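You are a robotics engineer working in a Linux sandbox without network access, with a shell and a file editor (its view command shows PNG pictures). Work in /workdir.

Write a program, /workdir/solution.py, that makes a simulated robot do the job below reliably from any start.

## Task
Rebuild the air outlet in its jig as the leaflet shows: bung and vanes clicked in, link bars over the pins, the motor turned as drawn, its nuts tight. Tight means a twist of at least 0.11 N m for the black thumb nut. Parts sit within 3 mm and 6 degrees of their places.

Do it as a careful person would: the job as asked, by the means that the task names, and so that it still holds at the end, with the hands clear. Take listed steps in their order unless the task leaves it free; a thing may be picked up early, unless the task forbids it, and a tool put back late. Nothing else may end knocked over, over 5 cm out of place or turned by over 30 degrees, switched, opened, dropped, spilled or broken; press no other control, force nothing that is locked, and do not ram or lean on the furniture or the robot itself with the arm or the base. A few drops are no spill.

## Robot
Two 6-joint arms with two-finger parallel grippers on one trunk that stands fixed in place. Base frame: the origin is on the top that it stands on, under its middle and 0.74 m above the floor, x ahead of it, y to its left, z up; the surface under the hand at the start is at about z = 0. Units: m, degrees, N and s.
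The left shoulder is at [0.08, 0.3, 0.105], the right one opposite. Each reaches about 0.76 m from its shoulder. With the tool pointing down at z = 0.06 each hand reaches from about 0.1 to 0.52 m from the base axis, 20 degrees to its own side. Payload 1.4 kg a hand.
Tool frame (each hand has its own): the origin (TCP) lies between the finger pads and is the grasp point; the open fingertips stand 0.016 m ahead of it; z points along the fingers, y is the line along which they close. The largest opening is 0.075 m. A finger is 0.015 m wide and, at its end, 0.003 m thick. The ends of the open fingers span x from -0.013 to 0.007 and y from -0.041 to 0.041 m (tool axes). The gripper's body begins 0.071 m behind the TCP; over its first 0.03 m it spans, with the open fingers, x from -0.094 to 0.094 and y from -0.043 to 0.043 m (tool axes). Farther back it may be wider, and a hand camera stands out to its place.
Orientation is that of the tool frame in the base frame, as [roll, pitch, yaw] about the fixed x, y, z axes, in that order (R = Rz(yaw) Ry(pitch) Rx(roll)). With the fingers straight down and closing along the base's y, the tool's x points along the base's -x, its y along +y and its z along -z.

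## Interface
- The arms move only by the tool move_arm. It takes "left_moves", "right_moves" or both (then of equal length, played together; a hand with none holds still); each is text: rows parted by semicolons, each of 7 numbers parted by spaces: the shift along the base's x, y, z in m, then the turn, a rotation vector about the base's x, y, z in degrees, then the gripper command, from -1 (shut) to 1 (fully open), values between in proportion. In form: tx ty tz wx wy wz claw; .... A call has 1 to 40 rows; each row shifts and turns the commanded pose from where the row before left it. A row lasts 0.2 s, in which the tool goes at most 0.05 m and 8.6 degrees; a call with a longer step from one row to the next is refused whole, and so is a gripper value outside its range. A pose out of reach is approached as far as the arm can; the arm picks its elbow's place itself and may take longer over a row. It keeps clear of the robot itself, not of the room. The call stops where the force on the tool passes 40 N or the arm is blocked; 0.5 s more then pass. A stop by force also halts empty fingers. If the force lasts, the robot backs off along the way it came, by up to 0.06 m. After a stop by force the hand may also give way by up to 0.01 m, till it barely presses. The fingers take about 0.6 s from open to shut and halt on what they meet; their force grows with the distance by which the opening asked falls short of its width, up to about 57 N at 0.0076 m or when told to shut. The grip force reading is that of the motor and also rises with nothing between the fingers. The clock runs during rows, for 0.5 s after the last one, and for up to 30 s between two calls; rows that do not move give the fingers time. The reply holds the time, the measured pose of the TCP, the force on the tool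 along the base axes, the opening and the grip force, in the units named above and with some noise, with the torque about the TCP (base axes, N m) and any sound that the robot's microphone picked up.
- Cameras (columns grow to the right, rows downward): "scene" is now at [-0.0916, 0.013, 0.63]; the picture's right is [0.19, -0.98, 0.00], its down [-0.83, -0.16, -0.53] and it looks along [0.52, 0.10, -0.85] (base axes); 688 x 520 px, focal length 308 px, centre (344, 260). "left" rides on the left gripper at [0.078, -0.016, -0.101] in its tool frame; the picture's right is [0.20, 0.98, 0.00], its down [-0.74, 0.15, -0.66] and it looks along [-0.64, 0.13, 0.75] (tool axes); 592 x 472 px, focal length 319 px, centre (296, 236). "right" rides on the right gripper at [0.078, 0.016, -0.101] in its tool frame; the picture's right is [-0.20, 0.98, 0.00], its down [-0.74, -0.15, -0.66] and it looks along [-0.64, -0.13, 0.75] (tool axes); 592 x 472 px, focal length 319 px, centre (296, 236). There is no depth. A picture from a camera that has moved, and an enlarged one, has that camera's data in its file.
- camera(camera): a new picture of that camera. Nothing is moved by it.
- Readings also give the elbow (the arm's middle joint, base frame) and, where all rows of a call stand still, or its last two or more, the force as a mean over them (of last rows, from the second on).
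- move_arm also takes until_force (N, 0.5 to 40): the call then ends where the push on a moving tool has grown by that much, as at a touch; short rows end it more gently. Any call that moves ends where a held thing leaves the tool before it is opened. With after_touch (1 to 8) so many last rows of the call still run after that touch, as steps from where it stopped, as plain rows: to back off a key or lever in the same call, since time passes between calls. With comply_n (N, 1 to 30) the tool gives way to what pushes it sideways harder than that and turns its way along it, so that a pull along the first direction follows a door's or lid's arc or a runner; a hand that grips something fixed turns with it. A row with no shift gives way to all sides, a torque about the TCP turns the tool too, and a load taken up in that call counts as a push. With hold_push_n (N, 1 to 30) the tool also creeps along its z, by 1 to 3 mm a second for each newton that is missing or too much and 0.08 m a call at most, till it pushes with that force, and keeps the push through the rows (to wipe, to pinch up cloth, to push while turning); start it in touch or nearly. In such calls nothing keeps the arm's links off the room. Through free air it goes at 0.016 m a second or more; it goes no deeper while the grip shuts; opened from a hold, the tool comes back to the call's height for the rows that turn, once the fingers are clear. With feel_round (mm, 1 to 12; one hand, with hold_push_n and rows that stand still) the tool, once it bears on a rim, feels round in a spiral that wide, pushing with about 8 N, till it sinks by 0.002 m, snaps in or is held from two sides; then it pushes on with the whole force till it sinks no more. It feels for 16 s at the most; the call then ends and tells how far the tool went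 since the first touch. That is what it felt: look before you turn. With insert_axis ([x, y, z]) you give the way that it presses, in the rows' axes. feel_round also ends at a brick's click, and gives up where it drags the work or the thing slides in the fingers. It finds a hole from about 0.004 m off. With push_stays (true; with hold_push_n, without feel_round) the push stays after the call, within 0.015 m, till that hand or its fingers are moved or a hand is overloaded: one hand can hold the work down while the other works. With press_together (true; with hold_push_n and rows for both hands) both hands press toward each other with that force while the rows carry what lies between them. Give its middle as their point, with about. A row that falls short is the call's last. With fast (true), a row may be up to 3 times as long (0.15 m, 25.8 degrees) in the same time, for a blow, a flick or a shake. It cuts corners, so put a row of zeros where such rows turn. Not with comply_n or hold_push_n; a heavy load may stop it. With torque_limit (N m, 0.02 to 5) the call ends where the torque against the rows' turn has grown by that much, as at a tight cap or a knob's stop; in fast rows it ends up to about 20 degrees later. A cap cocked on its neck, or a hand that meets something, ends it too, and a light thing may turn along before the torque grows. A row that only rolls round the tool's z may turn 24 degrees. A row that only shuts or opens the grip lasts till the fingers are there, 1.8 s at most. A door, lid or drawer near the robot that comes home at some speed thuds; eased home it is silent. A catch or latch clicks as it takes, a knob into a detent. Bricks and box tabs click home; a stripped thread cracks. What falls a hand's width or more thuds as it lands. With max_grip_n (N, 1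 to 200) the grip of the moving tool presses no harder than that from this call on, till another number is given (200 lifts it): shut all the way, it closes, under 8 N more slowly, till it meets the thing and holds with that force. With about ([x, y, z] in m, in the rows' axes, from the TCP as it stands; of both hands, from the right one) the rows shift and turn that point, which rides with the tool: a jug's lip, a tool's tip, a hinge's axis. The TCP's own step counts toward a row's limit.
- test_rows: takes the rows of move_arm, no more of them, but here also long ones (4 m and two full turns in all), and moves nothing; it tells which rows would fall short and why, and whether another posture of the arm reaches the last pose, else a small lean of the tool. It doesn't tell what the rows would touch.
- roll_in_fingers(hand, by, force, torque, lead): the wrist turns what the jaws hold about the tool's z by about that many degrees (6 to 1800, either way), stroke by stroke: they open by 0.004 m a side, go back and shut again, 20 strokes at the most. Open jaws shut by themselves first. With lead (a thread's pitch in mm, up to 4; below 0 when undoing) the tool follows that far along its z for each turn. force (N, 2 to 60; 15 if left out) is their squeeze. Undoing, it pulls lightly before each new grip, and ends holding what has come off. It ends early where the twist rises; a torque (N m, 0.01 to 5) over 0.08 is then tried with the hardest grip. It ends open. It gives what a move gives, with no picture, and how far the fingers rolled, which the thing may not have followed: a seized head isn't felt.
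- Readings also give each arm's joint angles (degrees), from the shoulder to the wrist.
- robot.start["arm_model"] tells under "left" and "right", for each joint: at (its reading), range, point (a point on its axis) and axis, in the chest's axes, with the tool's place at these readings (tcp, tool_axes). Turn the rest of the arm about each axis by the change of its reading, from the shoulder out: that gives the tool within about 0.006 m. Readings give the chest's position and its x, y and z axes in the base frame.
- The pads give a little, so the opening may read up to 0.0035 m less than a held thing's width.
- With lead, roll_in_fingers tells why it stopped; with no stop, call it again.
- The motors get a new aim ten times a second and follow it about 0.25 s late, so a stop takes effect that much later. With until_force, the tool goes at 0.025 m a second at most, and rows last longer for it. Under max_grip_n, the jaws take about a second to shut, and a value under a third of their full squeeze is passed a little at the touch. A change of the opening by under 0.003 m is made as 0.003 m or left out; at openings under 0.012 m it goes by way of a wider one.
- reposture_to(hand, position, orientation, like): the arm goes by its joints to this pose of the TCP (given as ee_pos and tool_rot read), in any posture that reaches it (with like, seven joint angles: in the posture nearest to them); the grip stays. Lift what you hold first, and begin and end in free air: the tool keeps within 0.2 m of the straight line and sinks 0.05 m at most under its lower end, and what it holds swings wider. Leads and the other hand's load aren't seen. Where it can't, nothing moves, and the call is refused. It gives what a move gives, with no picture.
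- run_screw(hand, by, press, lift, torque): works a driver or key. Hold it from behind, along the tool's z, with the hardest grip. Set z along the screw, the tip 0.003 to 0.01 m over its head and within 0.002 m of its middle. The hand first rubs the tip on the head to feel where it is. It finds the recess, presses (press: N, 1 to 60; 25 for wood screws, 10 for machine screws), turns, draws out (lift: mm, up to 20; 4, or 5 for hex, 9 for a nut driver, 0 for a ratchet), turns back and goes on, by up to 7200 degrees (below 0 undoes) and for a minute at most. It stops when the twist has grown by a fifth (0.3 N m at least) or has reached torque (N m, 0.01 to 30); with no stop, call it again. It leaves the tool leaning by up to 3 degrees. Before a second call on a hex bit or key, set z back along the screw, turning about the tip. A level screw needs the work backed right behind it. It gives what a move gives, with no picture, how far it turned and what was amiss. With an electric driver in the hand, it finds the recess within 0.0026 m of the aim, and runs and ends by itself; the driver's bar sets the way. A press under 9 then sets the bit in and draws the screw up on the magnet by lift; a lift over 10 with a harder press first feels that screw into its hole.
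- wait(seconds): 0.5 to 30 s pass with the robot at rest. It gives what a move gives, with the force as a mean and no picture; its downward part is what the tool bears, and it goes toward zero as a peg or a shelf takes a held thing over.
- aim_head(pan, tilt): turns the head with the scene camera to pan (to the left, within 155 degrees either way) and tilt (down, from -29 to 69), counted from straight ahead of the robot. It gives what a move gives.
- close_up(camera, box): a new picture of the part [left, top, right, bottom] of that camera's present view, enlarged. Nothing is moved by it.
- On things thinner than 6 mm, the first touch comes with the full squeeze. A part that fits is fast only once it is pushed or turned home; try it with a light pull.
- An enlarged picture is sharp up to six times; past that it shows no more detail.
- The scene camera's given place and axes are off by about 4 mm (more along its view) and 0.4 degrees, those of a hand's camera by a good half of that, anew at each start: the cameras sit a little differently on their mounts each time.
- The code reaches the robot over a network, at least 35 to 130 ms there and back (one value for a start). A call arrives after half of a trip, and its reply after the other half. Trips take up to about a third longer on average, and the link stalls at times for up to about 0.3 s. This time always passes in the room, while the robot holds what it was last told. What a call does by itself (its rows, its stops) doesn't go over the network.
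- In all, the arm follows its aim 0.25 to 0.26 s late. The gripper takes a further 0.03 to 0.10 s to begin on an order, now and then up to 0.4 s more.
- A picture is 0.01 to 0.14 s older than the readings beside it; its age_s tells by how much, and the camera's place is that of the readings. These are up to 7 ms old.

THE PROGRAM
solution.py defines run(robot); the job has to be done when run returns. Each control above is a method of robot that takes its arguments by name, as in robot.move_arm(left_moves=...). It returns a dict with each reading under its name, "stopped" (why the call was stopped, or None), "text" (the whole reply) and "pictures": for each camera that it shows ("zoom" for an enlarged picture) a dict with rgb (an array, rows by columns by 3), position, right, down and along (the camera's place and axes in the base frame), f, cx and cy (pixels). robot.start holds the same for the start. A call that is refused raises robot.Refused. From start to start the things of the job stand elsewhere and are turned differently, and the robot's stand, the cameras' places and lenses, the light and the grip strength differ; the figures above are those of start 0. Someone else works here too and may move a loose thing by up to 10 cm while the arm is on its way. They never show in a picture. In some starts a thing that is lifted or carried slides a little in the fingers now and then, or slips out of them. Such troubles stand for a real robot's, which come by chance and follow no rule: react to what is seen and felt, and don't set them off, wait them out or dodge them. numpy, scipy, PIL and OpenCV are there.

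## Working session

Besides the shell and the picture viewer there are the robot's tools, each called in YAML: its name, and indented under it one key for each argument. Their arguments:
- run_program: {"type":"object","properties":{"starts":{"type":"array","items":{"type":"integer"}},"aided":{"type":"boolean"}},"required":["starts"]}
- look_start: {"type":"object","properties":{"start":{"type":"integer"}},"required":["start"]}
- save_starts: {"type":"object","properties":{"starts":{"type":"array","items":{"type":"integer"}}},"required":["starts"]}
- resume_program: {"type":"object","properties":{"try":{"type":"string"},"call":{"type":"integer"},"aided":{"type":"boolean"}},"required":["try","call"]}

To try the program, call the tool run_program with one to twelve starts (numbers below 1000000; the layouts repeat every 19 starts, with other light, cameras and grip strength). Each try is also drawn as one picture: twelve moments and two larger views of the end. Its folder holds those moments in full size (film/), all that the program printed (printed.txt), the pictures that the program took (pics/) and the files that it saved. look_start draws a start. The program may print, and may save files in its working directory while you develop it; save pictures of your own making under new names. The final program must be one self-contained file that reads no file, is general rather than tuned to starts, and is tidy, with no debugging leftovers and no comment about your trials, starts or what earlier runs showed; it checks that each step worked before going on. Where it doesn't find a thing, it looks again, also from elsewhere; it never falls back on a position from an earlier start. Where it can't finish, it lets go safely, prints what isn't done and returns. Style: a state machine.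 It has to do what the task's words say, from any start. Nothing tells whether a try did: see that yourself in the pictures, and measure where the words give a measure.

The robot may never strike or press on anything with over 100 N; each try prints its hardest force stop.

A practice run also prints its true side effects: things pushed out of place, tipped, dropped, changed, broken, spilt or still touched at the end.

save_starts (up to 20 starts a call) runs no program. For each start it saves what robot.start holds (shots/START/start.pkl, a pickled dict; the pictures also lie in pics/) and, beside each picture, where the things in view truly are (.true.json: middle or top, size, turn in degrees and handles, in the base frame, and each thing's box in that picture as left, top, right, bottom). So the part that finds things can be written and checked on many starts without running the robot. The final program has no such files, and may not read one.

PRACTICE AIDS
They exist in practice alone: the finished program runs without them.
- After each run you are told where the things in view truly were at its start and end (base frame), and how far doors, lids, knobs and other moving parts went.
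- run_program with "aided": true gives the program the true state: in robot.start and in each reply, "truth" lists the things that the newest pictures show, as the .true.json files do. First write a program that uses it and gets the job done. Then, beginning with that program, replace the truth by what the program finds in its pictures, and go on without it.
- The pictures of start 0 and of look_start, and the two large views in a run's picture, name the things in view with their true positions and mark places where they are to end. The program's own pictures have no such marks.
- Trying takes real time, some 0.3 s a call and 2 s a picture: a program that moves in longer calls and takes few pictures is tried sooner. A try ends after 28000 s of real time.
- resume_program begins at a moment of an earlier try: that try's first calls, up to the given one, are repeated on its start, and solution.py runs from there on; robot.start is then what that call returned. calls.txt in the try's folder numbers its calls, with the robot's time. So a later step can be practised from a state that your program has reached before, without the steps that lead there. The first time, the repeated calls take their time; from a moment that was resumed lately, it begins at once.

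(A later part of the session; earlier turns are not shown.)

```bash
cd /workdir && cat src/g_world.py src/h_plan.py src/i_scout.py
```

```text
# ------------------------------------------------------------------------ the world

class Thing:
    """Something on the table; its pose is None while it isn't known.

    A vane that still stands on its board knows that board and its holder there.
    What has strayed may lie in any way.
    """

    def __init__(self, kind, board=None, holder=None):
        self.kind, self.board, self.holder = kind, board, holder
        self.pose = None
        self.fitted = self.fast = self.strayed = False

    @property
    def middle(self):
        return apply(self.pose, self.kind.middle)

    def shape(self):
        return (RACK if self.kind is RACKS else self.kind.model).shape.at(self.pose)


class World:
    """The things of the job, and a map of the table in cells."""

    CELL = 0.02
    XS, YS = np.arange(0.02, 0.85, CELL), np.arange(-0.96, 0.97, CELL)
    CELLS = np.stack([*np.meshgrid(XS, YS, indexing="ij"), np.zeros((len(XS), len(YS)))], -1)
    LEVELS = np.array([0, 5, 8, 17, DECK]) * MM

    def __init__(self):
        self.things = [Thing(kind) for kind in KINDS if kind is not VANES for _ in range(kind.count)]
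        self.things += [Thing(VANES, board, holder) for board in self.lost(RACKS) for holder in HOLDERS]
        self.table, self.bare = np.zeros((2,) + self.CELLS.shape[:2], bool)
        self.interest = np.ones(self.table.shape)

    def known(self, *kinds):
        return [thing for thing in self.things if thing.kind in (kinds or KINDS) and thing.pose is not None]

    def lost(self, *kinds):
        return [thing for thing in self.things if thing.kind in (kinds or KINDS) and thing.pose is None
                and not thing.board]

    @property
    def frame(self):
        return self.things[0].pose

    def clicked_in(self):
        return [thing for thing in self.things if thing.fast]

    def model(self, thing):
        """What a thing looks like: the frame with what is fast in it, a board with the vanes still on it."""
        if thing.kind is FRAMES and self.clicked_in():
            parts = join(part.shape() for part in self.clicked_in()).at(inv(thing.pose))
            return Model(FRAME.shape + parts, *FRAME.patches)
        if thing.kind is RACKS:
            return loaded_rack([vane.holder for vane in self.things if vane.board is thing])
        return thing.kind.model

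    def shapes(self, without=(), near=None, within=0.2):
        """The known things as obstacles; given a point, only those round it."""
        return join(thing.shape().mute() for thing in self.known() if thing not in without and (
            near is None or np.linalg.norm(thing.middle - near) < within + thing.kind.size / 2))

    def move(self, thing, placed):
        """Gives a thing its pose, or None, and with a board the vanes on it."""
        thing.pose = placed
        for vane in self.things:
            if vane.board is thing:
                vane.pose = None if placed is None else placed @ vane.holder

    def admit(self, thing, placed):
        """Puts a thing where it was seen, unless another stands there.  Parts within a board were misjudged."""
        kind = thing.kind
        shape, middle = kind.model.shape.at(placed), apply(placed, kind.middle)
        if any(np.linalg.norm(other.middle - middle) < min(0.025 + 0.1 * kind.size, 0.035)
               for other in self.known(kind)):
            return False
        rivals = [other for other in self.known() if not other.board
                  and min(shape.distance(apply(other.pose, other.kind.dots)).min(),
                          other.shape().distance(apply(placed, kind.dots)).min()) < -3 * MM]
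        if kind.grasps and rivals:
            return False
        for other in rivals:
            if not other.fitted and other.kind is not FRAMES:
                self.move(other, None)
        self.move(thing, placed)
        return True

    def forget(self, thing, round_):
        """Notes that a thing is not where it was, and must be somewhere round a point."""
        self.move(thing, None)
        thing.strayed = True
        self.interest = 0.02 + np.exp(-0.5 * np.sum((self.CELLS - round_)[..., :2] ** 2, 2) / 0.1 ** 2)

    def settle(self, kind, placed, eye):
        """Moves a pose along the line of sight till it rests on what is under it."""
        placed = kind.laid(kind.squared(placed))
        way = apply(placed, kind.middle) - eye
        low = apply(placed, kind.corners)[:, 2].min()
        ground = join(thing.shape() for thing in self.known(FRAMES, *BOARD_KINDS))
        for height in sorted(self.LEVELS, key=lambda z: abs(z - low)) if kind.grasps else [0]:
            moved = pose(way * (height - low) / way[2]) @ placed
            gap = ground.distance(apply(moved, kind.dots)).min()
            if not kind.grasps or (gap > -2 * MM and (height == 0 or gap < 2 * MM)):
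                return moved
        return placed

    def walls(self):
        """How far the table is known to reach: ahead, to the right and to the left."""
        xs, ys = (values[self.table.sum(axis) >= 5] for axis, values in ((1, self.XS), (0, self.YS)))
        return xs.max(initial=0.66), ys.min(initial=-0.46), ys.max(initial=0.46)

    def inside(self, points, margin=0.08):
        """Which points lie on the table, or so little beyond what is known of it."""
        far, right, left = self.walls()
        x, y = points[..., 0], points[..., 1]
        return (x > 0.01) & (x < far + margin) & (y > right - margin) & (y < left + margin)

    def note_table(self, picture):
        """Notes which cells a picture shows, and which of them as bare table."""
        seen = apply(inv(picture.pose), self.CELLS)
        pixels = picture.project(seen)
        shown = picture.shows(pixels, 3) & (picture.sample(pixels, picture.covered)[..., 0] == 0)
        shown &= np.linalg.norm(seen, axis=2) < picture.f / 250
        table = shown & (picture.sample(pixels, picture.colour("table", 1))[..., 0] > 0.7)
        self.table |= table
        self.bare = np.where(shown, table, self.bare)
        self.interest *= 1 - 0.9 * shown * sharpness(seen, picture.f)

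    def free_spots(self, without):
        """Middles of bare patches of the table, with the room round each."""
        points = self.CELLS + (0, 0, 0.004)
        gone = without.shape().distance(points) < 0.015
        room = np.minimum(ndimage.distance_transform_edt(np.pad(self.bare | gone, 1))[1:-1, 1:-1] * self.CELL,
                          self.shapes([without]).distance(points, most=0.12))
        return self.CELLS[room > 0.055], room[room > 0.055]


def sharpness(seen, f):
    """How well a camera makes out small things at some points in its axes, from 0 to 1."""
    return np.minimum(1, (f / 850 / np.linalg.norm(seen, axis=-1)) ** 3)


# ------------------------------------------------------------------------- planning

def spacing(middles, radii, others, other_radii):
    """The narrowest gap between two sets of balls."""
    squares = (np.sum(middles ** 2, -1)[..., None] + np.sum(others ** 2, -1)[..., None, :]
               - 2 * middles @ others.swapaxes(-1, -2))
    return (np.sqrt(np.abs(squares)) - radii[:, None] - other_radii).min((-1, -2))


class Space:
    """The room that one arm has among the things, the walls and the rest of the robot."""

    MARGIN, FLOOR = 0.018, 0.06
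    NO_LOAD = np.zeros((0, 4))
    SIGHT = unit((-78, 0, 101))
    # Among an arm's balls: those of its foot and upper arm, those of its hand, those that the robot
    # itself guards, and how much slimmer it takes the links, the gripper, the camera and the fingers.
    TRUNK, HAND, GUARDED = slice(7), slice(15, None), np.r_[7:28, 28:88:5]
    SLIMMER = np.repeat([12, 0, 25, 3], [15, 9, 4, 60]) * MM

    def __init__(self, world, arm, other, posture, without=(), caution=1.0):
        self.arm, self.chain, self.caution = arm, arm.chain, caution
        far, right, left = world.walls()
        middles, radii = other.chain.balls(posture, other.gap)
        balls = np.r_[np.c_[middles, radii][radii > 0.012], [(*other.chain.tool(posture)[:3, 3], 0.05)],
                      MAST_BALLS + (0, 0, 0, 0.008)]
        self.solids = join([world.shapes(without), solid((far + 0.02, -2, 0), (2, 2, 2)),
                            solid((-2, -2, 0), (2, right, 2)), solid((-2, left, 0), (2, 2, 2))]
                           + [BASE_PLATE.at(a.chain.foot) for a in (arm, other)]
                           + [solid(ball[:3] - ball[3], ball[:3] + ball[3], ball[3]) for ball in balls])

    def clearance(self, q, gap, load=NO_LOAD, floor=0.0):
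        """How far postures keep from everything; the farther from the fingertips, the more is allowed for."""
        middles, radii = self.chain.balls(q, gap, load)
        own = spacing(middles[..., self.HAND, :], radii[self.HAND], middles[..., self.TRUNK, :], radii[self.TRUNK])
        middles, radii = middles[..., 3:, :], radii[3:]
        radii = radii + max(self.caution, -0.2) * np.minimum(0.35 * radii, 6 * MM) - 0.5 * MM
        return np.min([self.solids.distance(middles, radii).min(-1), (middles[..., 2] - radii).min(-1) - floor,
                       own, self.leeway(q)], 0)

    def leeway(self, q):
        """How far postures keep from where the robot, going by its readings, would turn the arm aside."""
        middles, radii = self.arm.motors.balls(q - self.arm.calibration.error(q, 0), OPEN / 2)
        outer = middles[..., self.GUARDED, :], (radii - self.SLIMMER)[self.GUARDED]
        guard = spacing(*outer, GUARD_BALLS[:, :3], GUARD_BALLS[:, 3])
        own = spacing(outer[0][..., 4:, :], outer[1][4:], middles[..., self.TRUNK, :], radii[self.TRUNK] + 0.016)
        return np.minimum(guard, own) - 0.003 - 0.011 * self.caution

    def rate(self, tools, openings, widths, rise):
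        """The cost of working at tool poses, to be left backward when empty and upward when loaded.

        Postures like those in which the arm has just had a mishap cost more.
        """
        stages = np.array([tools, tools @ shift(z=-0.03), shift(z=rise) @ tools, standoff(tools)])
        q, room = self.chain.solve(stages)
        room = room.min(0)
        ok = room > 3 * DEG
        cost = np.full(ok.shape, np.inf)
        openings, widths = (np.broadcast_to(x, ok.shape)[ok] for x in (openings, widths))
        clear = np.full(ok.sum(), 0.03)
        for stage, gap in ((0, openings), (0, widths), (1, openings), (2, widths)):
            left = clear > 0
            clear[left] = np.minimum(clear[left], self.clearance(q[stage][ok][left], gap[left]))
        reach = np.linalg.norm(tools[ok][:, :2, 3] - self.chain.points[0, :2], axis=1)
        slant = np.arccos(-tools[ok][:, 2, :3] @ self.SIGHT)
        room = np.minimum(room[ok], self.arm.motors.solve(stages[:, ok])[1].min(0))
        excess = np.array([1 - clear / (4 * MM), 1 - room / (15 * DEG), 7 * (reach - 0.35), slant / (15 * DEG) - 4])
        cost[ok] = np.where(clear > 0, np.maximum(0, excess).sum(0), np.inf)
        for posture in self.arm.mishaps:
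            cost += 2 * np.exp(-np.sum((q[0] - posture) ** 2, -1) / (25 * DEG) ** 2)
        return cost

    def viewpoints(self):
        """Postures, clear of everything, from which to look round."""
        x, y, _ = self.chain.points[0]
        q, room = self.chain.solve(np.array([
            hand((x + reach * np.cos(bearing), y + reach * np.sin(bearing), height), bearing + yaw * DEG, tilt * DEG)
            for bearing in np.arange(-90, 91, 15) * DEG for reach in (0.16, 0.24, 0.32, 0.42)
            for height, tilt in ((0.125, -5), (0.15, 8), (0.21, 24)) for yaw in (-80, -40, 0, 40, 80)]))
        q = q[room > 5 * DEG]
        return q[self.clearance(q, OPEN, floor=self.FLOOR) > self.MARGIN + 0.005]

    def raised(self, q):
        """Postures over a given one, the higher ones tipped up as far as need be."""
        tool, jacobian = self.chain.jacobian(q)
        goals = [[pose(tool[:3, 3] + (0, 0, up), rot(-tip * DEG * jacobian[3:, 1]) @ tool[:3, :3])
                  for tip in (0, 8, 16, 25, 35, 50)] for up in (0.025, 0.05, 0.08, 0.11, 0.15)]
        found, room = self.chain.solve(np.array(goals))
        return [row[ok][0] for row, ok in zip(found, room > 4 * DEG) if ok.any()]

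    def route(self, goal, gap, load):
        """Postures through which the arm gets to a goal, well clear of everything, or None."""
        floor = self.FLOOR
        ends = np.array([self.arm.true_angles(), goal])
        tips = self.chain.tool(ends)[:, :3, 3]
        draws = ends[0] + RANDOM.choice([0, 0.5, 1], (150, 1)) * (ends[1] - ends[0])
        draws += RANDOM.normal((0, -12, 0, -5, 0, 0), (12, 12, 15, 12, 8, 15), draws.shape) * DEG
        draws = np.clip(draws, *(self.chain.range + (0.1, -0.1)).T)
        draws = draws[(draws[:, 2] > 35 * DEG) & (self.clearance(draws, gap, load, floor) > self.MARGIN)]
        nodes = np.array([*ends, *self.raised(ends[0]), *self.raised(ends[1]), *draws[:50]])
        lengths = np.linalg.norm((nodes[:, None] - nodes) * (1, 1.2, 1, 0.6, 0.5, 0.3), axis=2) + 0.05

        def free(a, b, share):
            qs = np.linspace(a, b, int(np.abs(b - a).max() / (2 * DEG)) + 3)
            away = np.linalg.norm(self.chain.tool(qs)[:, None, :3, 3] - tips, axis=2)
            for height, start, slope in ((floor, above, 0.6), (-1, beside, 0.3)):
                need = np.minimum(self.MARGIN, (start - 2 * MM + slope * away).min(1))
                if np.any(self.clearance(qs, gap, load, height) < np.where(need > 0, share * need, need)):
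                    return False
            return True

        above, beside = self.clearance(ends, gap, load, floor), self.clearance(ends, gap, load, -1)
        for share in (1, 0.3):
            graph, known = lengths.copy(), set()
            for _ in range(250):
                before = dijkstra(graph, indices=1, return_predecessors=True)[1]
                if before[0] < 0:
                    break
                way = [0]
                while way[-1] != 1:
                    way.append(before[way[-1]])
                for a, b in zip(way, way[1:]):
                    if (a, b) not in known and not free(nodes[a], nodes[b], share):
                        graph[a, b] = graph[b, a] = 0
                        break
                    known.add((a, b))
                else:
                    return nodes[way]
        return None


def standoff(tools):
    """From where a part is first looked at before it is taken."""
    return shift(z=0.022) @ tools @ shift(z=-0.025)


class Move:
    """One carry: which arm takes a part how, and where it puts it."""

    def __init__(self, arm, grasp, taken, put, final, cost):
        self.arm, self.grasp, self.taken, self.put, self.final, self.cost = arm, grasp, taken, put, final, cost


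def plan_move(world, spaces, thing, seat, hold=None):
    """The first carry of the cheapest way to bring a part to its seat, or None.

    Where no grasp suits both places, the part is set down on the way, once or more.
    A part in the hand goes on as it is held; with no seat it is only set down.
    """
    kind = thing.kind
    ways = [(space, grasp) for space in spaces for grasp in kind.grasps]
    poses, openings, widths, own = (np.array([getattr(g, k) for g in kind.grasps])
                                    for k in ("pose", "opening", "width", "cost"))

    def rate(places, rise):
        """For each place and way: the cost, and the turn of the part that gives it."""
        tools = places[:, None, None] @ kind.symmetries[:, None] @ poses
        costs = [space.rate(tools, openings, widths, rise) + own / 2 for space in spaces]
        if hold:
            space = next(space for space in spaces if space.arm is hold.arm)
            costs.append(space.rate(places[:, None, None] @ kind.symmetries[:, None] @ inv(hold.pose),
                                    hold.grasp.opening, hold.grasp.width, rise))
        costs = np.concatenate(costs, 2)
        return costs.min(1), costs.argmin(1)

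    (start,), (start_turn,) = rate(thing.pose[None], 0.02)
    if hold:
        ways.append((None, hold.grasp))
        start = np.r_[np.full(len(ways) - 1, np.inf), 0]
    places = (thing.pose if seat is None else seat)[None]
    costs, turns = rate(places, kind.entry + 0.012)
    ahead = np.array([np.inf if seat is None else 0])
    if np.isfinite(start).any() and (start + costs[0]).min() + ahead[0] > 3.5:
        spots, spot_costs = relay_places(world, thing)
        for batch in spots:
            more = rate(batch, 0.02)
            places, costs, turns = np.r_[places, batch], np.r_[costs, more[0]], np.r_[turns, more[1]]
        spot_costs = np.r_[0, spot_costs] + 2.5
        ahead = np.r_[ahead, spot_costs[1:] + (50 if hold else np.inf)]
        for _ in range(3):
            holding = (costs + ahead[:, None]).min(0)
            holding[len(spaces) * len(poses):] = np.inf
            ahead[1:] = np.minimum(ahead, spot_costs + (costs + holding).min(1))[1:]
    total = start + costs + ahead[:, None]
    place, way = np.unravel_index(total.argmin(), total.shape)
    if not np.isfinite(total.min()):
        return None
    space, grasp = ways[way]
    return Move(space.arm if space else hold.arm, grasp, kind.symmetries[start_turn[way]],
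                places[place] @ kind.symmetries[turns[place, way]], place == 0, total.min())


def relay_places(world, thing):
    """Poses in which a part may be set down on bare table, spot by spot, and their costs."""
    kind = thing.kind
    points, room = world.free_spots(thing)
    merit = np.minimum(room, 0.1) - 0.15 * np.abs(np.hypot(points[:, 0] - 0.06, abs(points[:, 1]) - 0.3) - 0.28)
    merit -= 0.1 * np.abs(points[:, 1])
    others = world.shapes([thing])
    batches, costs = [], []
    while len(points) and len(batches) < 8:
        best = merit.argmax()
        yaws = np.arange(0, 360, 30) * DEG
        found = [(flat_pose(*points[best], yaw) @ rest, 0.7 * k - 10 * merit[best] + 1)
                 for k, rest in enumerate(kind.rests)
                 for yaw in (yaws[:-(-12 // len(kind.symmetries))] if abs(rest[2, 2]) > 0.99 else yaws)]
        found = [(t, cost) for t, cost in found if others.distance(apply(t, kind.dots)).min() > 0.02]
        if found:
            batches.append(np.array([t for t, _ in found]))
            costs += [cost for _, cost in found]
        keep = np.linalg.norm(points - points[best], axis=1) > 0.09
        points, merit = points[keep], merit[keep]
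    return batches, np.array(costs)



# -------------------------------------------------------------------- finding things

class Scout:
    """Finds things in the cameras' pictures and keeps the world up to date."""

    def __init__(self, world, arms):
        self.world, self.arms = world, arms

    def hide_robot(self, picture):
        for middles, radii in [arm.balls() for arm in self.arms] + [(MAST_BALLS[:, :3], MAST_BALLS[:, 3])]:
            picture.hide_balls(middles, radii)
        return picture

    def obstacles(self, picture, thing, placed):
        """What may hide a thing, in the camera's axes."""
        company = [other for other in self.world.things if thing in (other, other.board)]
        shape = self.world.shapes(company, apply(placed, thing.kind.middle))
        if thing.kind is RAIL_BOARDS:
            shape += join(BAR_BODY.mute().at(placed @ seat) for seat in RAIL_SEATS)
        return shape.at(inv(picture.pose))

    def take_bearings(self, eye, picture, without=()):
        """Corrects an arm's calibration by the frame, if its picture shows that."""
        world = self.world
        if world.frame is None:
            return False
        obstacles = world.shapes([world.things[0], *world.clicked_in(), *without], world.frame[:3, 3], 0.3)
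        return eye.find_frame(picture, world.model(world.things[0]), world.frame, obstacles.at(inv(picture.pose)))

    def fit(self, picture, thing, guesses, doubts, expected):
        """The best pose of a thing near one of some guesses, or None.  Less is asked of what was expected there."""
        kind, model, to_camera = thing.kind, self.world.model(thing), inv(picture.pose)
        share, count = (0.1, 20) if expected else (0.4, 50) if kind.size > 0.3 else (0.7, 20)
        best, placed = None, None
        for guess in guesses:
            obstacles = self.obstacles(picture, thing, guess)
            fit = locate(model, picture, to_camera @ guess, kind.doubt(guess, *doubts), obstacles)
            fit.share = picture.sees(apply(fit.pose, kind.dots), obstacles).mean()
            fit.striking = kind in BOARD_KINDS and fit.share > 0.25 and fit.support + fit.colour > 1.55
            fit.merit -= fit.share < share and not fit.striking
            if best is None or fit.merit > best.merit:
                best, placed = fit, picture.pose @ fit.pose
                if kind.round:
                    placed = placed @ turn(EZ, -as_six(inv(guess) @ placed)[5])
        support = best.support + 0.2 * expected
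        plain = best.share >= share and support > kind.plain and support + best.colour > 1.05
        return placed if best.count >= count and (plain or best.striking) else None

    def check(self, eye, thing, margin, *doubts, flip=False):
        """Looks whether a thing is near where it is thought to be, and notes just where."""
        whole = thing.board or thing
        picture = eye.look((whole if flip else thing).kind.around((whole if flip else thing).pose, margin))
        if thing.fitted:
            self.take_bearings(eye, picture)
        guesses = [whole.pose]
        if flip and len(whole.kind.symmetries) == 1:
            guesses.append(pose(whole.middle) @ turn(EZ, np.pi) @ pose(-whole.middle) @ whole.pose)
        placed = self.fit(picture, whole, guesses, doubts, True)
        if placed is not None:
            self.world.move(whole, placed if thing.fitted or thing.board else thing.kind.laid(placed))
        return placed is not None

    def survey(self, eye):
        """Takes a picture and looks all over it for what is missing.  Tells whether it shows the frame."""
        world, picture = self.world, eye.look()
        framed = eye.arm and self.take_bearings(eye, picture)
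        world.note_table(self.hide_robot(picture))
        in_view = picture.covered
        for kind in KINDS:
            for thing in world.lost(kind):
                grounds = (*BOARD_KINDS, FRAMES) if thing.strayed else BOARD_KINDS
                others = [other.shape() for other in world.known() if not (kind.grasps and other.kind in grounds)]
                others += [JIG_RIM.at(other.pose) for other in world.known(FRAMES)]
                picture.covered = in_view.copy()
                picture.mask(join(others).at(inv(picture.pose)), 4 * MM)
                if not self.spot(eye, picture, thing):
                    break
        return framed

    def spot(self, eye, picture, thing):
        """Scans a picture for a thing's colours, and takes a closer look at the likeliest places."""
        world, kind, origin = self.world, thing.kind, picture.pose[:3, 3]
        rests = kind.rests if thing.strayed else kind.rests[:1]
        found = [(score, guess) for rest in rests for score, guess in scan(world.model(thing), picture, rest, world.inside)
                 if kind is not LEAFLETS or abs(yaw_of(guess)) < 50 * DEG]
        found = [guess for score, guess in sorted(found, key=lambda hit: -hit[0])[:12] if score > 0.45]
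        for _ in range(3):
            if not found:
                break
            middle = apply(found[0], kind.middle)
            same = [np.linalg.norm(apply(guess, kind.middle) - middle) < 0.4 * kind.size for guess in found]
            guesses = [world.settle(kind, guess, origin) for guess, near in zip(found, same) if near][:4]
            found = [guess for guess, near in zip(found, same) if not near]
            close = picture if kind.size > 0.3 else self.hide_robot(eye.look(kind.around(guesses[0], 0.03), 5))
            width, swivel = 3 + 40 * kind.size, 3 + 0.3 / kind.size
            for tilt in (1, 12) if kind.grasps else (1,):
                placed = self.fit(close, thing, guesses, (width, width, 4, tilt, tilt, swivel), False)
                if placed is not None and world.admit(thing, world.settle(kind, placed, origin)):
                    return True
        return False
```

```bash
cd /workdir && cat src/j_job.py
```

```text
# -------------------------------------------------------------------------- the job

class Hold:
    """A part between the pads.  They centre and square it; in their plane it may shift and turn."""

    def __init__(self, arm, grasp, thing):
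        self.arm, self.grasp, self.thing = arm, grasp, thing
        self.pads = inv(grasp.pose) @ grasp.pads
        free = self.freedoms()
        away = as_six(inv(arm.tool() @ self.pads) @ thing.pose @ grasp.pads)
        self.pose = self.pads @ offset(free @ np.linalg.lstsq(free, away, rcond=None)[0]) @ inv(grasp.pads)

    def freedoms(self):
        """The motions that the pads allow, in their axes: up, level, a tilt, and a spin of what is round."""
        up = unit(self.arm.tool()[2, :3] * (1, 0, 1))
        spin = self.grasp.pads[2, :3] * (not self.grasp.flat and not self.thing.kind.round)
        return block_diag(np.c_[up, np.cross(EY, up)], np.c_[EY, spin])

    def doubt(self, up, level, tilt):
        """Covariance in the part's axes of such motions (mm, degrees)."""
        free = self.freedoms() * (up * MM, level * MM, tilt * DEG, max(tilt, 2) * DEG)
        change = adjoint(inv(self.pose) @ self.pads)
        return change @ (free @ free.T + spread(0.1, 0.4, 0.1, 0.7, 0.1, 0.7)) @ change.T

    def placed(self):
        return self.arm.tool() @ self.pose

    def firm(self):
        return self.arm.gap > 0.45 * self.grasp.width

    def balls(self):
        points = apply(self.pose, self.thing.kind.dots)
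        return np.c_[points, np.full(len(points), 2 * MM)]


class Step:
    """One line of the leaflet, and how far it has got."""

    def __init__(self, name, kind, seat):
        self.name, self.kind, self.seat = name, kind, seat
        self.thing, self.done = None, False
        self.setbacks = self.effort = 0
        self.twists, self.drags = [], [0.05]


class State(Enum):
    SURVEY = auto()
    CHOOSE = auto()
    FIND = auto()
    PLAN = auto()
    PICK = auto()
    SET_DOWN = auto()
    INSERT = auto()
    FEEL = auto()
    PRESS = auto()
    RELEASE = auto()
    CHECK = auto()
    REACH_NUT = auto()
    WIND = auto()
    CHECK_NUT = auto()
    RECOVER = auto()
    FINISH = auto()
    DONE = auto()


class Job:
    """The state machine.  Each state is the method of its name, which returns the next state."""

    PARK = np.array([0, -25, 95, 70, 90, 0]) * DEG
    MOST_SETBACKS, MOST_STATES = 8, 110
    SPIRAL = 2.2 * MM * np.array([(0, 0), (0, 1), (1, 1), (1, 0), (1, -1), (0, -1), (-1, -1), (-1, 0), (-1, 1), (0, 0),
                                  (1, 0), (2, 0.5), (2, -0.5), (1, 0), (-1, 0), (-2, -0.5), (-2, 0.5), (-1, 0), (0, 0)])
    NUT_GRASP, NUT_OPENING = hand((0, 0, 29 * MM)), 42 * MM
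    NUT_SQUEEZE, TIGHT = 45, 0.2

    def __init__(self, robot):
        self.robot = robot
        self.arms = [Arm(robot, side) for side in ("left", "right")]
        self.eyes = {arm: Eye(robot, arm.side, arm) for arm in self.arms}
        self.scene = Eye(robot, "scene")
        self.world = World()
        self.scout = Scout(self.world, self.arms)
        self.steps = [Step(*step) for step in LEAFLET_STEPS]
        self.step, self.arm = self.steps[0], self.arms[0]
        self.move = self.hold = None
        self.views = {arm: [] for arm in self.arms}

    def run(self):
        state = State.SURVEY
        while state is not State.DONE:
            self.step.effort += 1
            if self.step.effort > self.MOST_STATES or self.step.setbacks >= self.MOST_SETBACKS:
                state = State.FINISH
            try:
                state = getattr(self, state.name.lower())()
            except (Setback, self.robot.Refused) as trouble:
                print("%s, %s: %s" % (self.step.name, state.name.lower(), trouble))
                self.step.setbacks += 1
                self.arm.mishaps.append(self.arm.true_angles())
                state = State.RECOVER

    # -- getting about

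    @property
    def eye(self):
        return self.eyes[self.arm]

    @property
    def seat(self):
        return self.world.frame @ self.step.seat

    def space(self, arm, without=(), parked=True, caution=1.0):
        other, = (a for a in self.arms if a is not arm)
        return Space(self.world, arm, other, self.PARK if parked else other.true_angles(), without, caution)

    def travel(self, posture):
        """Takes the working arm, with what it holds, to a posture.  If it is hemmed in, it goes back as it came."""
        arm, hold = self.arm, self.hold
        space = self.space(arm, [hold.thing] if hold else [], parked=False)
        while (way := space.route(posture, arm.gap, hold.balls() if hold else Space.NO_LOAD)) is None:
            if not arm.trail:
                raise Setback("the %s arm finds no clear way" % arm.side)
            arm.travel([arm.true_angles(), arm.trail.pop()])
        arm.travel(way)
        arm.trail = list(way[1:][-2:])
        if hold and not hold.firm():
            raise Setback("the part has slipped out")

    def back_off(self):
        """Draws the empty hand back along its fingers or, failing that, upward."""
        tool = self.arm.tool()
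        for goal in (tool @ shift(z=-0.03), shift(z=0.03) @ tool):
            with suppress(Setback, self.robot.Refused):
                self.arm.steer(goal, 8 * MM, free=False)
                return

    def use(self, arm):
        """Makes an arm the working one; the other gets out of its way."""
        if arm is not self.arm:
            if np.abs(self.arm.true_angles() - self.PARK).max() > 6 * DEG:
                self.travel(self.PARK)
            arm.take(self.arm.reply)
            arm.reset_aim()
            self.arm = arm

    def best_view(self, arm, points, weights):
        """The new viewpoint from which an arm sees the most of some points, and how much that is."""
        eye, q = self.eyes[arm], self.space(arm).viewpoints()
        cameras = arm.chain.tool(q) @ eye.mount
        seen = (points - cameras[:, None, :3, 3]) @ cameras[:, :3, :3]
        pixels = eye.whole.project(seen)
        shown = eye.whole.shows(pixels, 10) & (eye.whole.sample(pixels, eye.whole.covered)[..., 0] == 0)
        worth = (shown * sharpness(seen, eye.whole.f)) @ weights
        for before in self.views[arm]:
            worth *= 1 - np.exp(-np.sum((q - before) ** 2, 1) / (45 * DEG) ** 2)
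        return worth.max(), q[worth.argmax()]

    def look_over(self, arms, points, weights=None):
        """Looks at some points from the best new viewpoint of any of some arms.  Tells whether the frame shows."""
        views = [(*self.best_view(arm, points, np.ones(len(points)) if weights is None else weights), arm)
                 for arm in arms]
        _, posture, arm = max(views, key=lambda view: view[0] * (1 + (view[2] is self.arm)))
        self.use(arm)
        self.views[arm].append(posture)
        self.travel(posture)
        return self.scout.survey(self.eye)

    def search(self, found, most):
        """Looks at ever new parts of the table till something is found."""
        world = self.world
        for _ in range(most):
            if found():
                break
            cells = world.inside(world.CELLS, 0.03)
            self.look_over(self.arms, world.CELLS[cells], world.interest[cells])
        return found()

    # -- the states

    def survey(self):
        """Finds the frame, learns both arms' errors from it, and finds the other things."""
        world = self.world
        self.scout.survey(self.scene)
        for arm in self.arms:
            self.use(arm)
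            self.travel(self.PARK)
            self.eye.find_mount()
        self.scout.survey(self.scene)
        if not self.search(lambda: world.frame is not None, 8):
            raise Setback("the frame is not found")
        marks = apply(world.frame, spots((0,), np.linspace(-225, 225, 16), DECK)[0])
        for arm in self.arms:
            framed = (self.look_over([arm], marks) for _ in range(7))
            if not all(any(framed) for _ in range(4)):
                raise Setback("the %s camera does not find the frame" % arm.side)
        self.search(lambda: not world.lost(), 10)
        return State.CHOOSE

    def choose(self):
        """Takes up the first step that isn't done, with the leftmost part of its kind."""
        steps = [step for step in self.steps if not step.done]
        if not steps:
            return State.FINISH
        step = self.step = steps[0]
        if not step.thing:
            for arm in self.arms:
                arm.mishaps.clear()
            taken = [other.thing for other in self.steps]
            step.thing = max((thing for thing in self.world.things if thing.kind is step.kind and thing not in taken),
                             key=lambda thing: -1 if thing.pose is None else thing.pose[1, 3])
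        return State.PLAN

    def find(self):
        """Looks for the part where it may be, then everywhere, and at last in its seat."""
        world, thing = self.world, self.step.thing
        self.views = {arm: [] for arm in self.arms}
        self.scout.survey(self.eye)
        if self.search(lambda: thing.pose is not None, 6):
            return State.PLAN
        world.interest[:], thing.strayed = 1, True
        self.scout.survey(self.scene)
        if self.search(lambda: thing.pose is not None, 12):
            return State.PLAN
        if not thing.board:
            self.look_over(self.arms, self.seat[None, :3, 3])
            thing.pose = self.seat
            if self.scout.check(self.eye, thing, 0.04, 2, 2, 4, 3, 3, 3):
                return State.PLAN
            thing.pose = None
        raise Setback("it is not found")

    def plan(self):
        thing, hold = self.step.thing, self.hold
        if thing.pose is None:
            return State.FIND
        if thing.fitted:
            return State.REACH_NUT if self.step.twists else State.CHECK
        for caution in (1, 0.4, -0.2, -1):
            spaces = [self.space(arm, [thing], caution=caution) for arm in self.arms]
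            self.move = plan_move(self.world, spaces, thing, self.seat, hold)
            if self.move:
                break
        else:
            if not hold:
                self.world.forget(thing.board or thing, thing.middle)
            raise Setback("no hand can bring it to its place")
        if hold:
            return State.INSERT if self.move.final else State.SET_DOWN
        thing.pose = thing.pose @ self.move.taken
        return State.PICK

    def pick(self):
        thing, grasp, arm = self.step.thing, self.move.grasp, self.move.arm
        planned = thing.pose
        self.use(arm)
        self.travel(arm.postures(standoff(planned @ grasp.pose)))
        arm.grip(grasp.opening)
        if not self.scout.check(self.eye, thing, 0.03, 7, 7, 4, 3, 3, 7, flip=True):
            return self.miss()
        if not close_to(thing.pose, planned, 8 * MM, 8 * DEG):
            return State.PLAN
        arm.steer(thing.pose @ grasp.pose @ shift(z=-0.016), 0.01)
        if not self.scout.check(self.eye, thing, 0.018, 1.5, 1.5, 1.5, 1, 1, 2):
            arm.steer(standoff(thing.pose @ grasp.pose), 0.01)
            return self.miss()
        arm.approach(thing.pose @ grasp.pose, 0.012 * arm.tool()[:3, 2], 1.8 * MM, 2 * DEG)
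        if not close_to(arm.tool(), thing.pose @ grasp.pose, 3.5 * MM, 4 * DEG):
            raise Setback("the hand does not get round it")
        arm.grip(0)
        if arm.gap < 0.45 * grasp.width:
            thing.board = None
            self.world.forget(thing, thing.middle)
            raise Setback("the fingers shut on nothing")
        if not -3.5 * MM < arm.gap - grasp.width < 1.5 * MM:
            raise Setback("the fingers shut to %.1f mm" % (arm.gap / MM))
        self.hold, thing.board, arm.clicked = Hold(arm, grasp, thing), None, False
        if self.move.final and thing.kind.sits(thing.pose, self.seat, 4.5 * MM, 6 * DEG):
            return State.PRESS
        arm.steer(shift(z=0.02) @ arm.tool(), free=False)
        return State.INSERT if self.move.final else State.SET_DOWN

    def miss(self):
        """The part is not where it was: it has to be looked for."""
        thing = self.step.thing
        print("%s: it is not where it was" % self.step.name)
        self.step.setbacks += 0.5
        thing.fitted = False
        self.world.forget(thing.board or thing, thing.middle)
        return State.FIND

    def look_at_load(self, *doubts):
        """Takes a picture of the held part and what is under it, and notes how it lies in the hand.

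        The doubts are tried in turn; one that is wider counts only if it gives a better fit.
        """
        hold, eye = self.hold, self.eye
        kind = hold.thing.kind
        picture = eye.look(kind.around(hold.placed(), max(0.015, 0.05 - kind.size / 2)))
        whole = picture.cover
        picture.cover += kind.model.shape.mute().at(inv(eye.mount) @ hold.pose)
        framed = self.scout.take_bearings(eye, picture, [hold.thing])
        picture.cover = whole
        fits = [locate(kind.model, picture, inv(eye.mount) @ hold.pose, hold.doubt(*doubt)) for doubt in doubts]
        fit = fits[np.argmax([fit.support + 0.5 * fit.colour - 0.045 * k for k, fit in enumerate(fits)])]
        if fit.support > 0.5:
            hold.pose = eye.mount @ fit.pose
        return framed

    def set_down(self):
        arm, hold, put = self.arm, self.hold, self.move.put
        self.travel(arm.postures(shift(z=0.025) @ put @ inv(hold.pose)))
        self.look_at_load((1, 1, 1.5), (5, 1.5, 4), (8, 6, 12))
        arm.steer(put @ inv(hold.pose), 4 * MM, free=False)
        arm.press(put @ inv(hold.pose), -3 * EZ)
        return State.RELEASE

    def height(self):
        """How far the held part is over its seat."""
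        return self.hold.placed()[2, 3] - self.move.put[2, 3]

    def aside(self):
        """How far the held part is beside its seat."""
        return np.linalg.norm((self.hold.placed() - self.move.put)[:2, 3])

    def insert(self):
        """Brings the part over its seat, lines it up by sight, and lowers it."""
        arm, hold, put, entry = self.arm, self.hold, self.move.put, self.step.kind.entry
        self.travel(arm.postures(shift(z=entry + 0.014) @ put @ inv(hold.pose)))
        self.look_at_load((1, 1, 1.5), (5, 1.5, 4), (8, 6, 12))
        over = shift(z=entry + 0.004) @ put
        arm.steer(over @ inv(hold.pose))
        if not self.look_at_load((0.7, 0.7, 1), (5, 1.5, 4)) and not self.scout.take_bearings(
                self.eye, self.eye.look(), [hold.thing]):
            raise Setback("the frame is not seen")
        arm.approach(over @ inv(hold.pose), -0.009 * EZ, np.array([1, 0.9, 4]) * MM, 1.2 * DEG, 2)
        arm.steer(shift(z=0.002) @ put @ inv(hold.pose), 3 * MM, free=False)
        arm.press(arm.tool(), -4 * EZ, put[:3, 3])
        return State.FEEL if self.height() > 0.5 * entry else State.PRESS

    def feel(self):
        """Slides the part about on the rim that it stands on, till it sinks."""
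        arm, hold, put = self.arm, self.hold, self.move.put
        rim = self.height()
        for point in self.SPIRAL[:10 if self.step.kind is NUTS else None]:
            goal = shift(*point, self.height()) @ put
            force = 2 * unit((goal - hold.placed())[:3, 3]) - 5 * EZ
            arm.steer(goal @ inv(hold.pose), 1.2 * MM, free=False, rest=1,
                      give=arm.give(arm.true_angles(), force, goal[:3, 3]))
            rim = max(rim, self.height())
            if self.height() < rim - 3.5 * MM:
                break
        return State.PRESS

    def press(self):
        """Pushes the part home, harder and harder; if it stays high, it is lifted for a new try."""
        arm, hold, kind = self.arm, self.hold, self.step.kind
        home = arm.tool()
        for force in range(5, kind.push + 1, 4):
            if arm.clicked or (not kind.clicks and self.height() < 0.5 * MM):
                break
            home[2, 3] = arm.tool()[2, 3] - np.clip(self.height(), None, 3 * MM)
            try:
                arm.press(home, -force * EZ, self.move.put[:3, 3])
            except Stopped:
                break
        for _ in range(1 if self.height() < 2.5 * MM else 2):
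            home[2, 3] = arm.tool()[2, 3] - min(self.height(), 0)
            arm.press(home, np.zeros(3))
        if not hold.firm():
            raise Setback("the part has slipped out")
        touch, aside = self.height(), self.aside()
        if (touch > 2.5 * MM or aside > 6 * MM) and not (kind.clicks and arm.clicked):
            arm.steer(shift(z=kind.entry + 0.005 - min(touch, 0)) @ arm.tool(), free=False)
            hold.pose = inv(arm.tool()) @ shift(z=min(kind.entry - touch, 0)) @ hold.placed()
            raise Setback("it stands %.0f mm over its seat and %.0f mm beside it" % (touch / MM, aside / MM))
        if kind.clicks and not arm.clicked:
            print("%s: no click was heard" % self.step.name)
        hold.thing.fitted = True
        return State.RELEASE

    def release(self):
        hold, self.hold = self.hold, None
        hold.thing.pose = self.move.put
        self.arm.grip(hold.grasp.opening)
        self.back_off()
        return State.PLAN

    def check(self):
        """Looks whether the part sits where it should; if that isn't plain, also from elsewhere."""
        step, thing, seat = self.step, self.step.thing, self.move.put
        clicked, seen = step.kind.clicks and self.arm.clicked, False
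        leeway = np.array([3, 3, 5.5 if step.kind is NUTS else 3]) * MM
        for margin, elsewhere in ((0.025, False), (0.07, False), (0.04, True)):
            if elsewhere:
                self.look_over([self.arm], seat[None, :3, 3])
            if self.scout.check(self.eye, thing, margin, 1, 1, 2, 1.5, 1.5, 1.5):
                seen = True
                if step.kind.sits(thing.pose, seat, leeway, 6 * DEG):
                    break
        else:
            if clicked:
                print("%s: it clicked in, but the pictures do not bear that out" % step.name)
            elif seen:
                thing.fitted = False
                raise Setback("it does not sit in its place")
            elif step.kind is not NUTS:
                return self.miss()
        if step.kind is NUTS:
            return State.REACH_NUT
        thing.pose, thing.fast, step.done = seat, step.kind.clicks, True
        return State.CHOOSE

    def nut_tools(self, angles, rise=0.0):
        """Tool poses round the nut, turned so far from the arm's line to it."""
        x, y, z = self.seat[:3, 3]
        bearing = np.arctan2(y - self.arm.chain.points[0, 1], x - self.arm.chain.points[0, 0])
        return flat_pose(x, y, z + rise, bearing + np.asarray(angles) * DEG) @ self.NUT_GRASP

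    def swing(self, start, end, sink=0.0, **options):
        angles = np.linspace(start, end, int(abs(end - start) / 7.5) + 2)[1:]
        self.arm.follow(self.arm.postures(self.nut_tools(angles, -sink)), **options)

    def reach_nut(self):
        """Brings the nearer hand down round the nut, wound up for a stroke."""
        self.use(min(self.arms, key=lambda arm: np.linalg.norm(arm.chain.points[0] - self.seat[:3, 3])))
        arm = self.arm
        self.travel(arm.postures(self.nut_tools(90, 0.03)))
        arm.grip(self.NUT_OPENING)
        self.scout.take_bearings(self.eye, self.eye.look())
        arm.approach(self.nut_tools(90, 0.016), -0.012 * EZ, 3.5 * MM, 3 * DEG)
        arm.steer(self.nut_tools(90), free=False)
        return State.WIND

    def wind(self):
        """Gives the nut a stroke: half a turn, or a short one once it resists.

        It is tight when, in two of three strokes, the twist less the wrist's own drag was well over what is asked.
        """
        arm, step = self.arm, self.step
        arm.grip(0, max_grip_n=self.NUT_SQUEEZE if len(step.twists) < 18 else 200)
        if arm.gap < 8 * MM:
            step.twists, step.thing.fitted = [], False
        if abs(arm.gap - 17 * MM) > 2.5 * MM:
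            raise Setback("the fingers shut to %.1f mm" % (arm.gap / MM))
        end = 45 if step.twists and step.twists[-1] > self.TIGHT / 2 else -90
        try:
            self.swing(90, end, 1.5 * MM, free=False, rest=1, torque_limit=self.TIGHT)
            step.twists.append(arm.torque[2] - np.median(step.drags))
        except Stopped:
            rolled_off = arm.gap < 8 * MM
            step.twists.append(self.TIGHT * (0.9 if rolled_off else 1))
        arm.grip(self.NUT_OPENING, max_grip_n=200)
        if sum(twist >= self.TIGHT for twist in step.twists[-3:]) >= 2:
            return State.CHECK_NUT
        self.swing(wrap(yaw_of(arm.tool()) - yaw_of(self.nut_tools(0))) / DEG, 90)
        step.drags.append(-arm.torque[2])
        return State.WIND

    def check_nut(self):
        """Looks whether the nut resists because it is down, not because it jams on the way."""
        nut = self.step.thing
        self.back_off()
        nut.pose = down = shift(z=-THREAD * MM) @ self.seat
        self.scout.take_bearings(self.eye, self.eye.look())
        if self.scout.check(self.eye, nut, 0.05, 0.5, 0.5, 2, 0.7, 0.7, 0.1) and nut.pose[2, 3] > down[2, 3] + 2.7 * MM:
            self.step.twists = [0] * len(self.step.twists)
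            raise Setback("it stands %.1f mm high" % ((nut.pose - down)[2, 3] / MM))
        nut.pose, self.step.done = down, True
        return State.CHOOSE

    def recover(self):
        """Gets the hand free after a setback, and goes on from what is known."""
        arm, hold = self.arm, self.hold
        if hold:
            there = self.aside() < 0.012
            if hold.firm():
                return State.PRESS if there and self.move.final and self.height() < 3 * MM else State.PLAN
            self.hold, hold.thing.pose, hold.thing.strayed = None, self.move.put, True
            if not there:
                self.world.forget(hold.thing, hold.placed()[:3, 3])
        with suppress(Setback, self.robot.Refused):
            if arm.claw == -1:
                arm.grip(arm.gap + 0.02, max_grip_n=200)
        if arm.tool()[2, 3] < 0.085:
            self.back_off()
        return State.CHOOSE if self.world.frame is not None else State.SURVEY

    def let_go(self):
        """Lowers what the hand holds till it rests on something, and opens the hand."""
        arm, hold, self.hold = self.arm, self.hold, None
        if hold:
            low = apply(hold.placed(), hold.thing.kind.corners)[:, 2].min()
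            with suppress(Setback, self.robot.Refused):
                arm.steer(shift(z=-low) @ arm.tool(), free=False, until_force=6)
            hold.thing.pose = hold.placed()
        self.recover()

    def finish(self):
        """Lets go, takes the hands away and tells what isn't done."""
        self.let_go()
        for arm in [self.arm] + self.arms:
            try:
                self.use(arm)
                self.travel(self.PARK)
            except (Setback, self.robot.Refused) as trouble:
                print("the %s arm is not parked: %s" % (arm.side, trouble))
        left = [step.name for step in self.steps if not step.done]
        print("Not done: " + ", ".join(left) if left else "The outlet is rebuilt.")
        return State.DONE


def run(robot):
    Job(robot).run()
```

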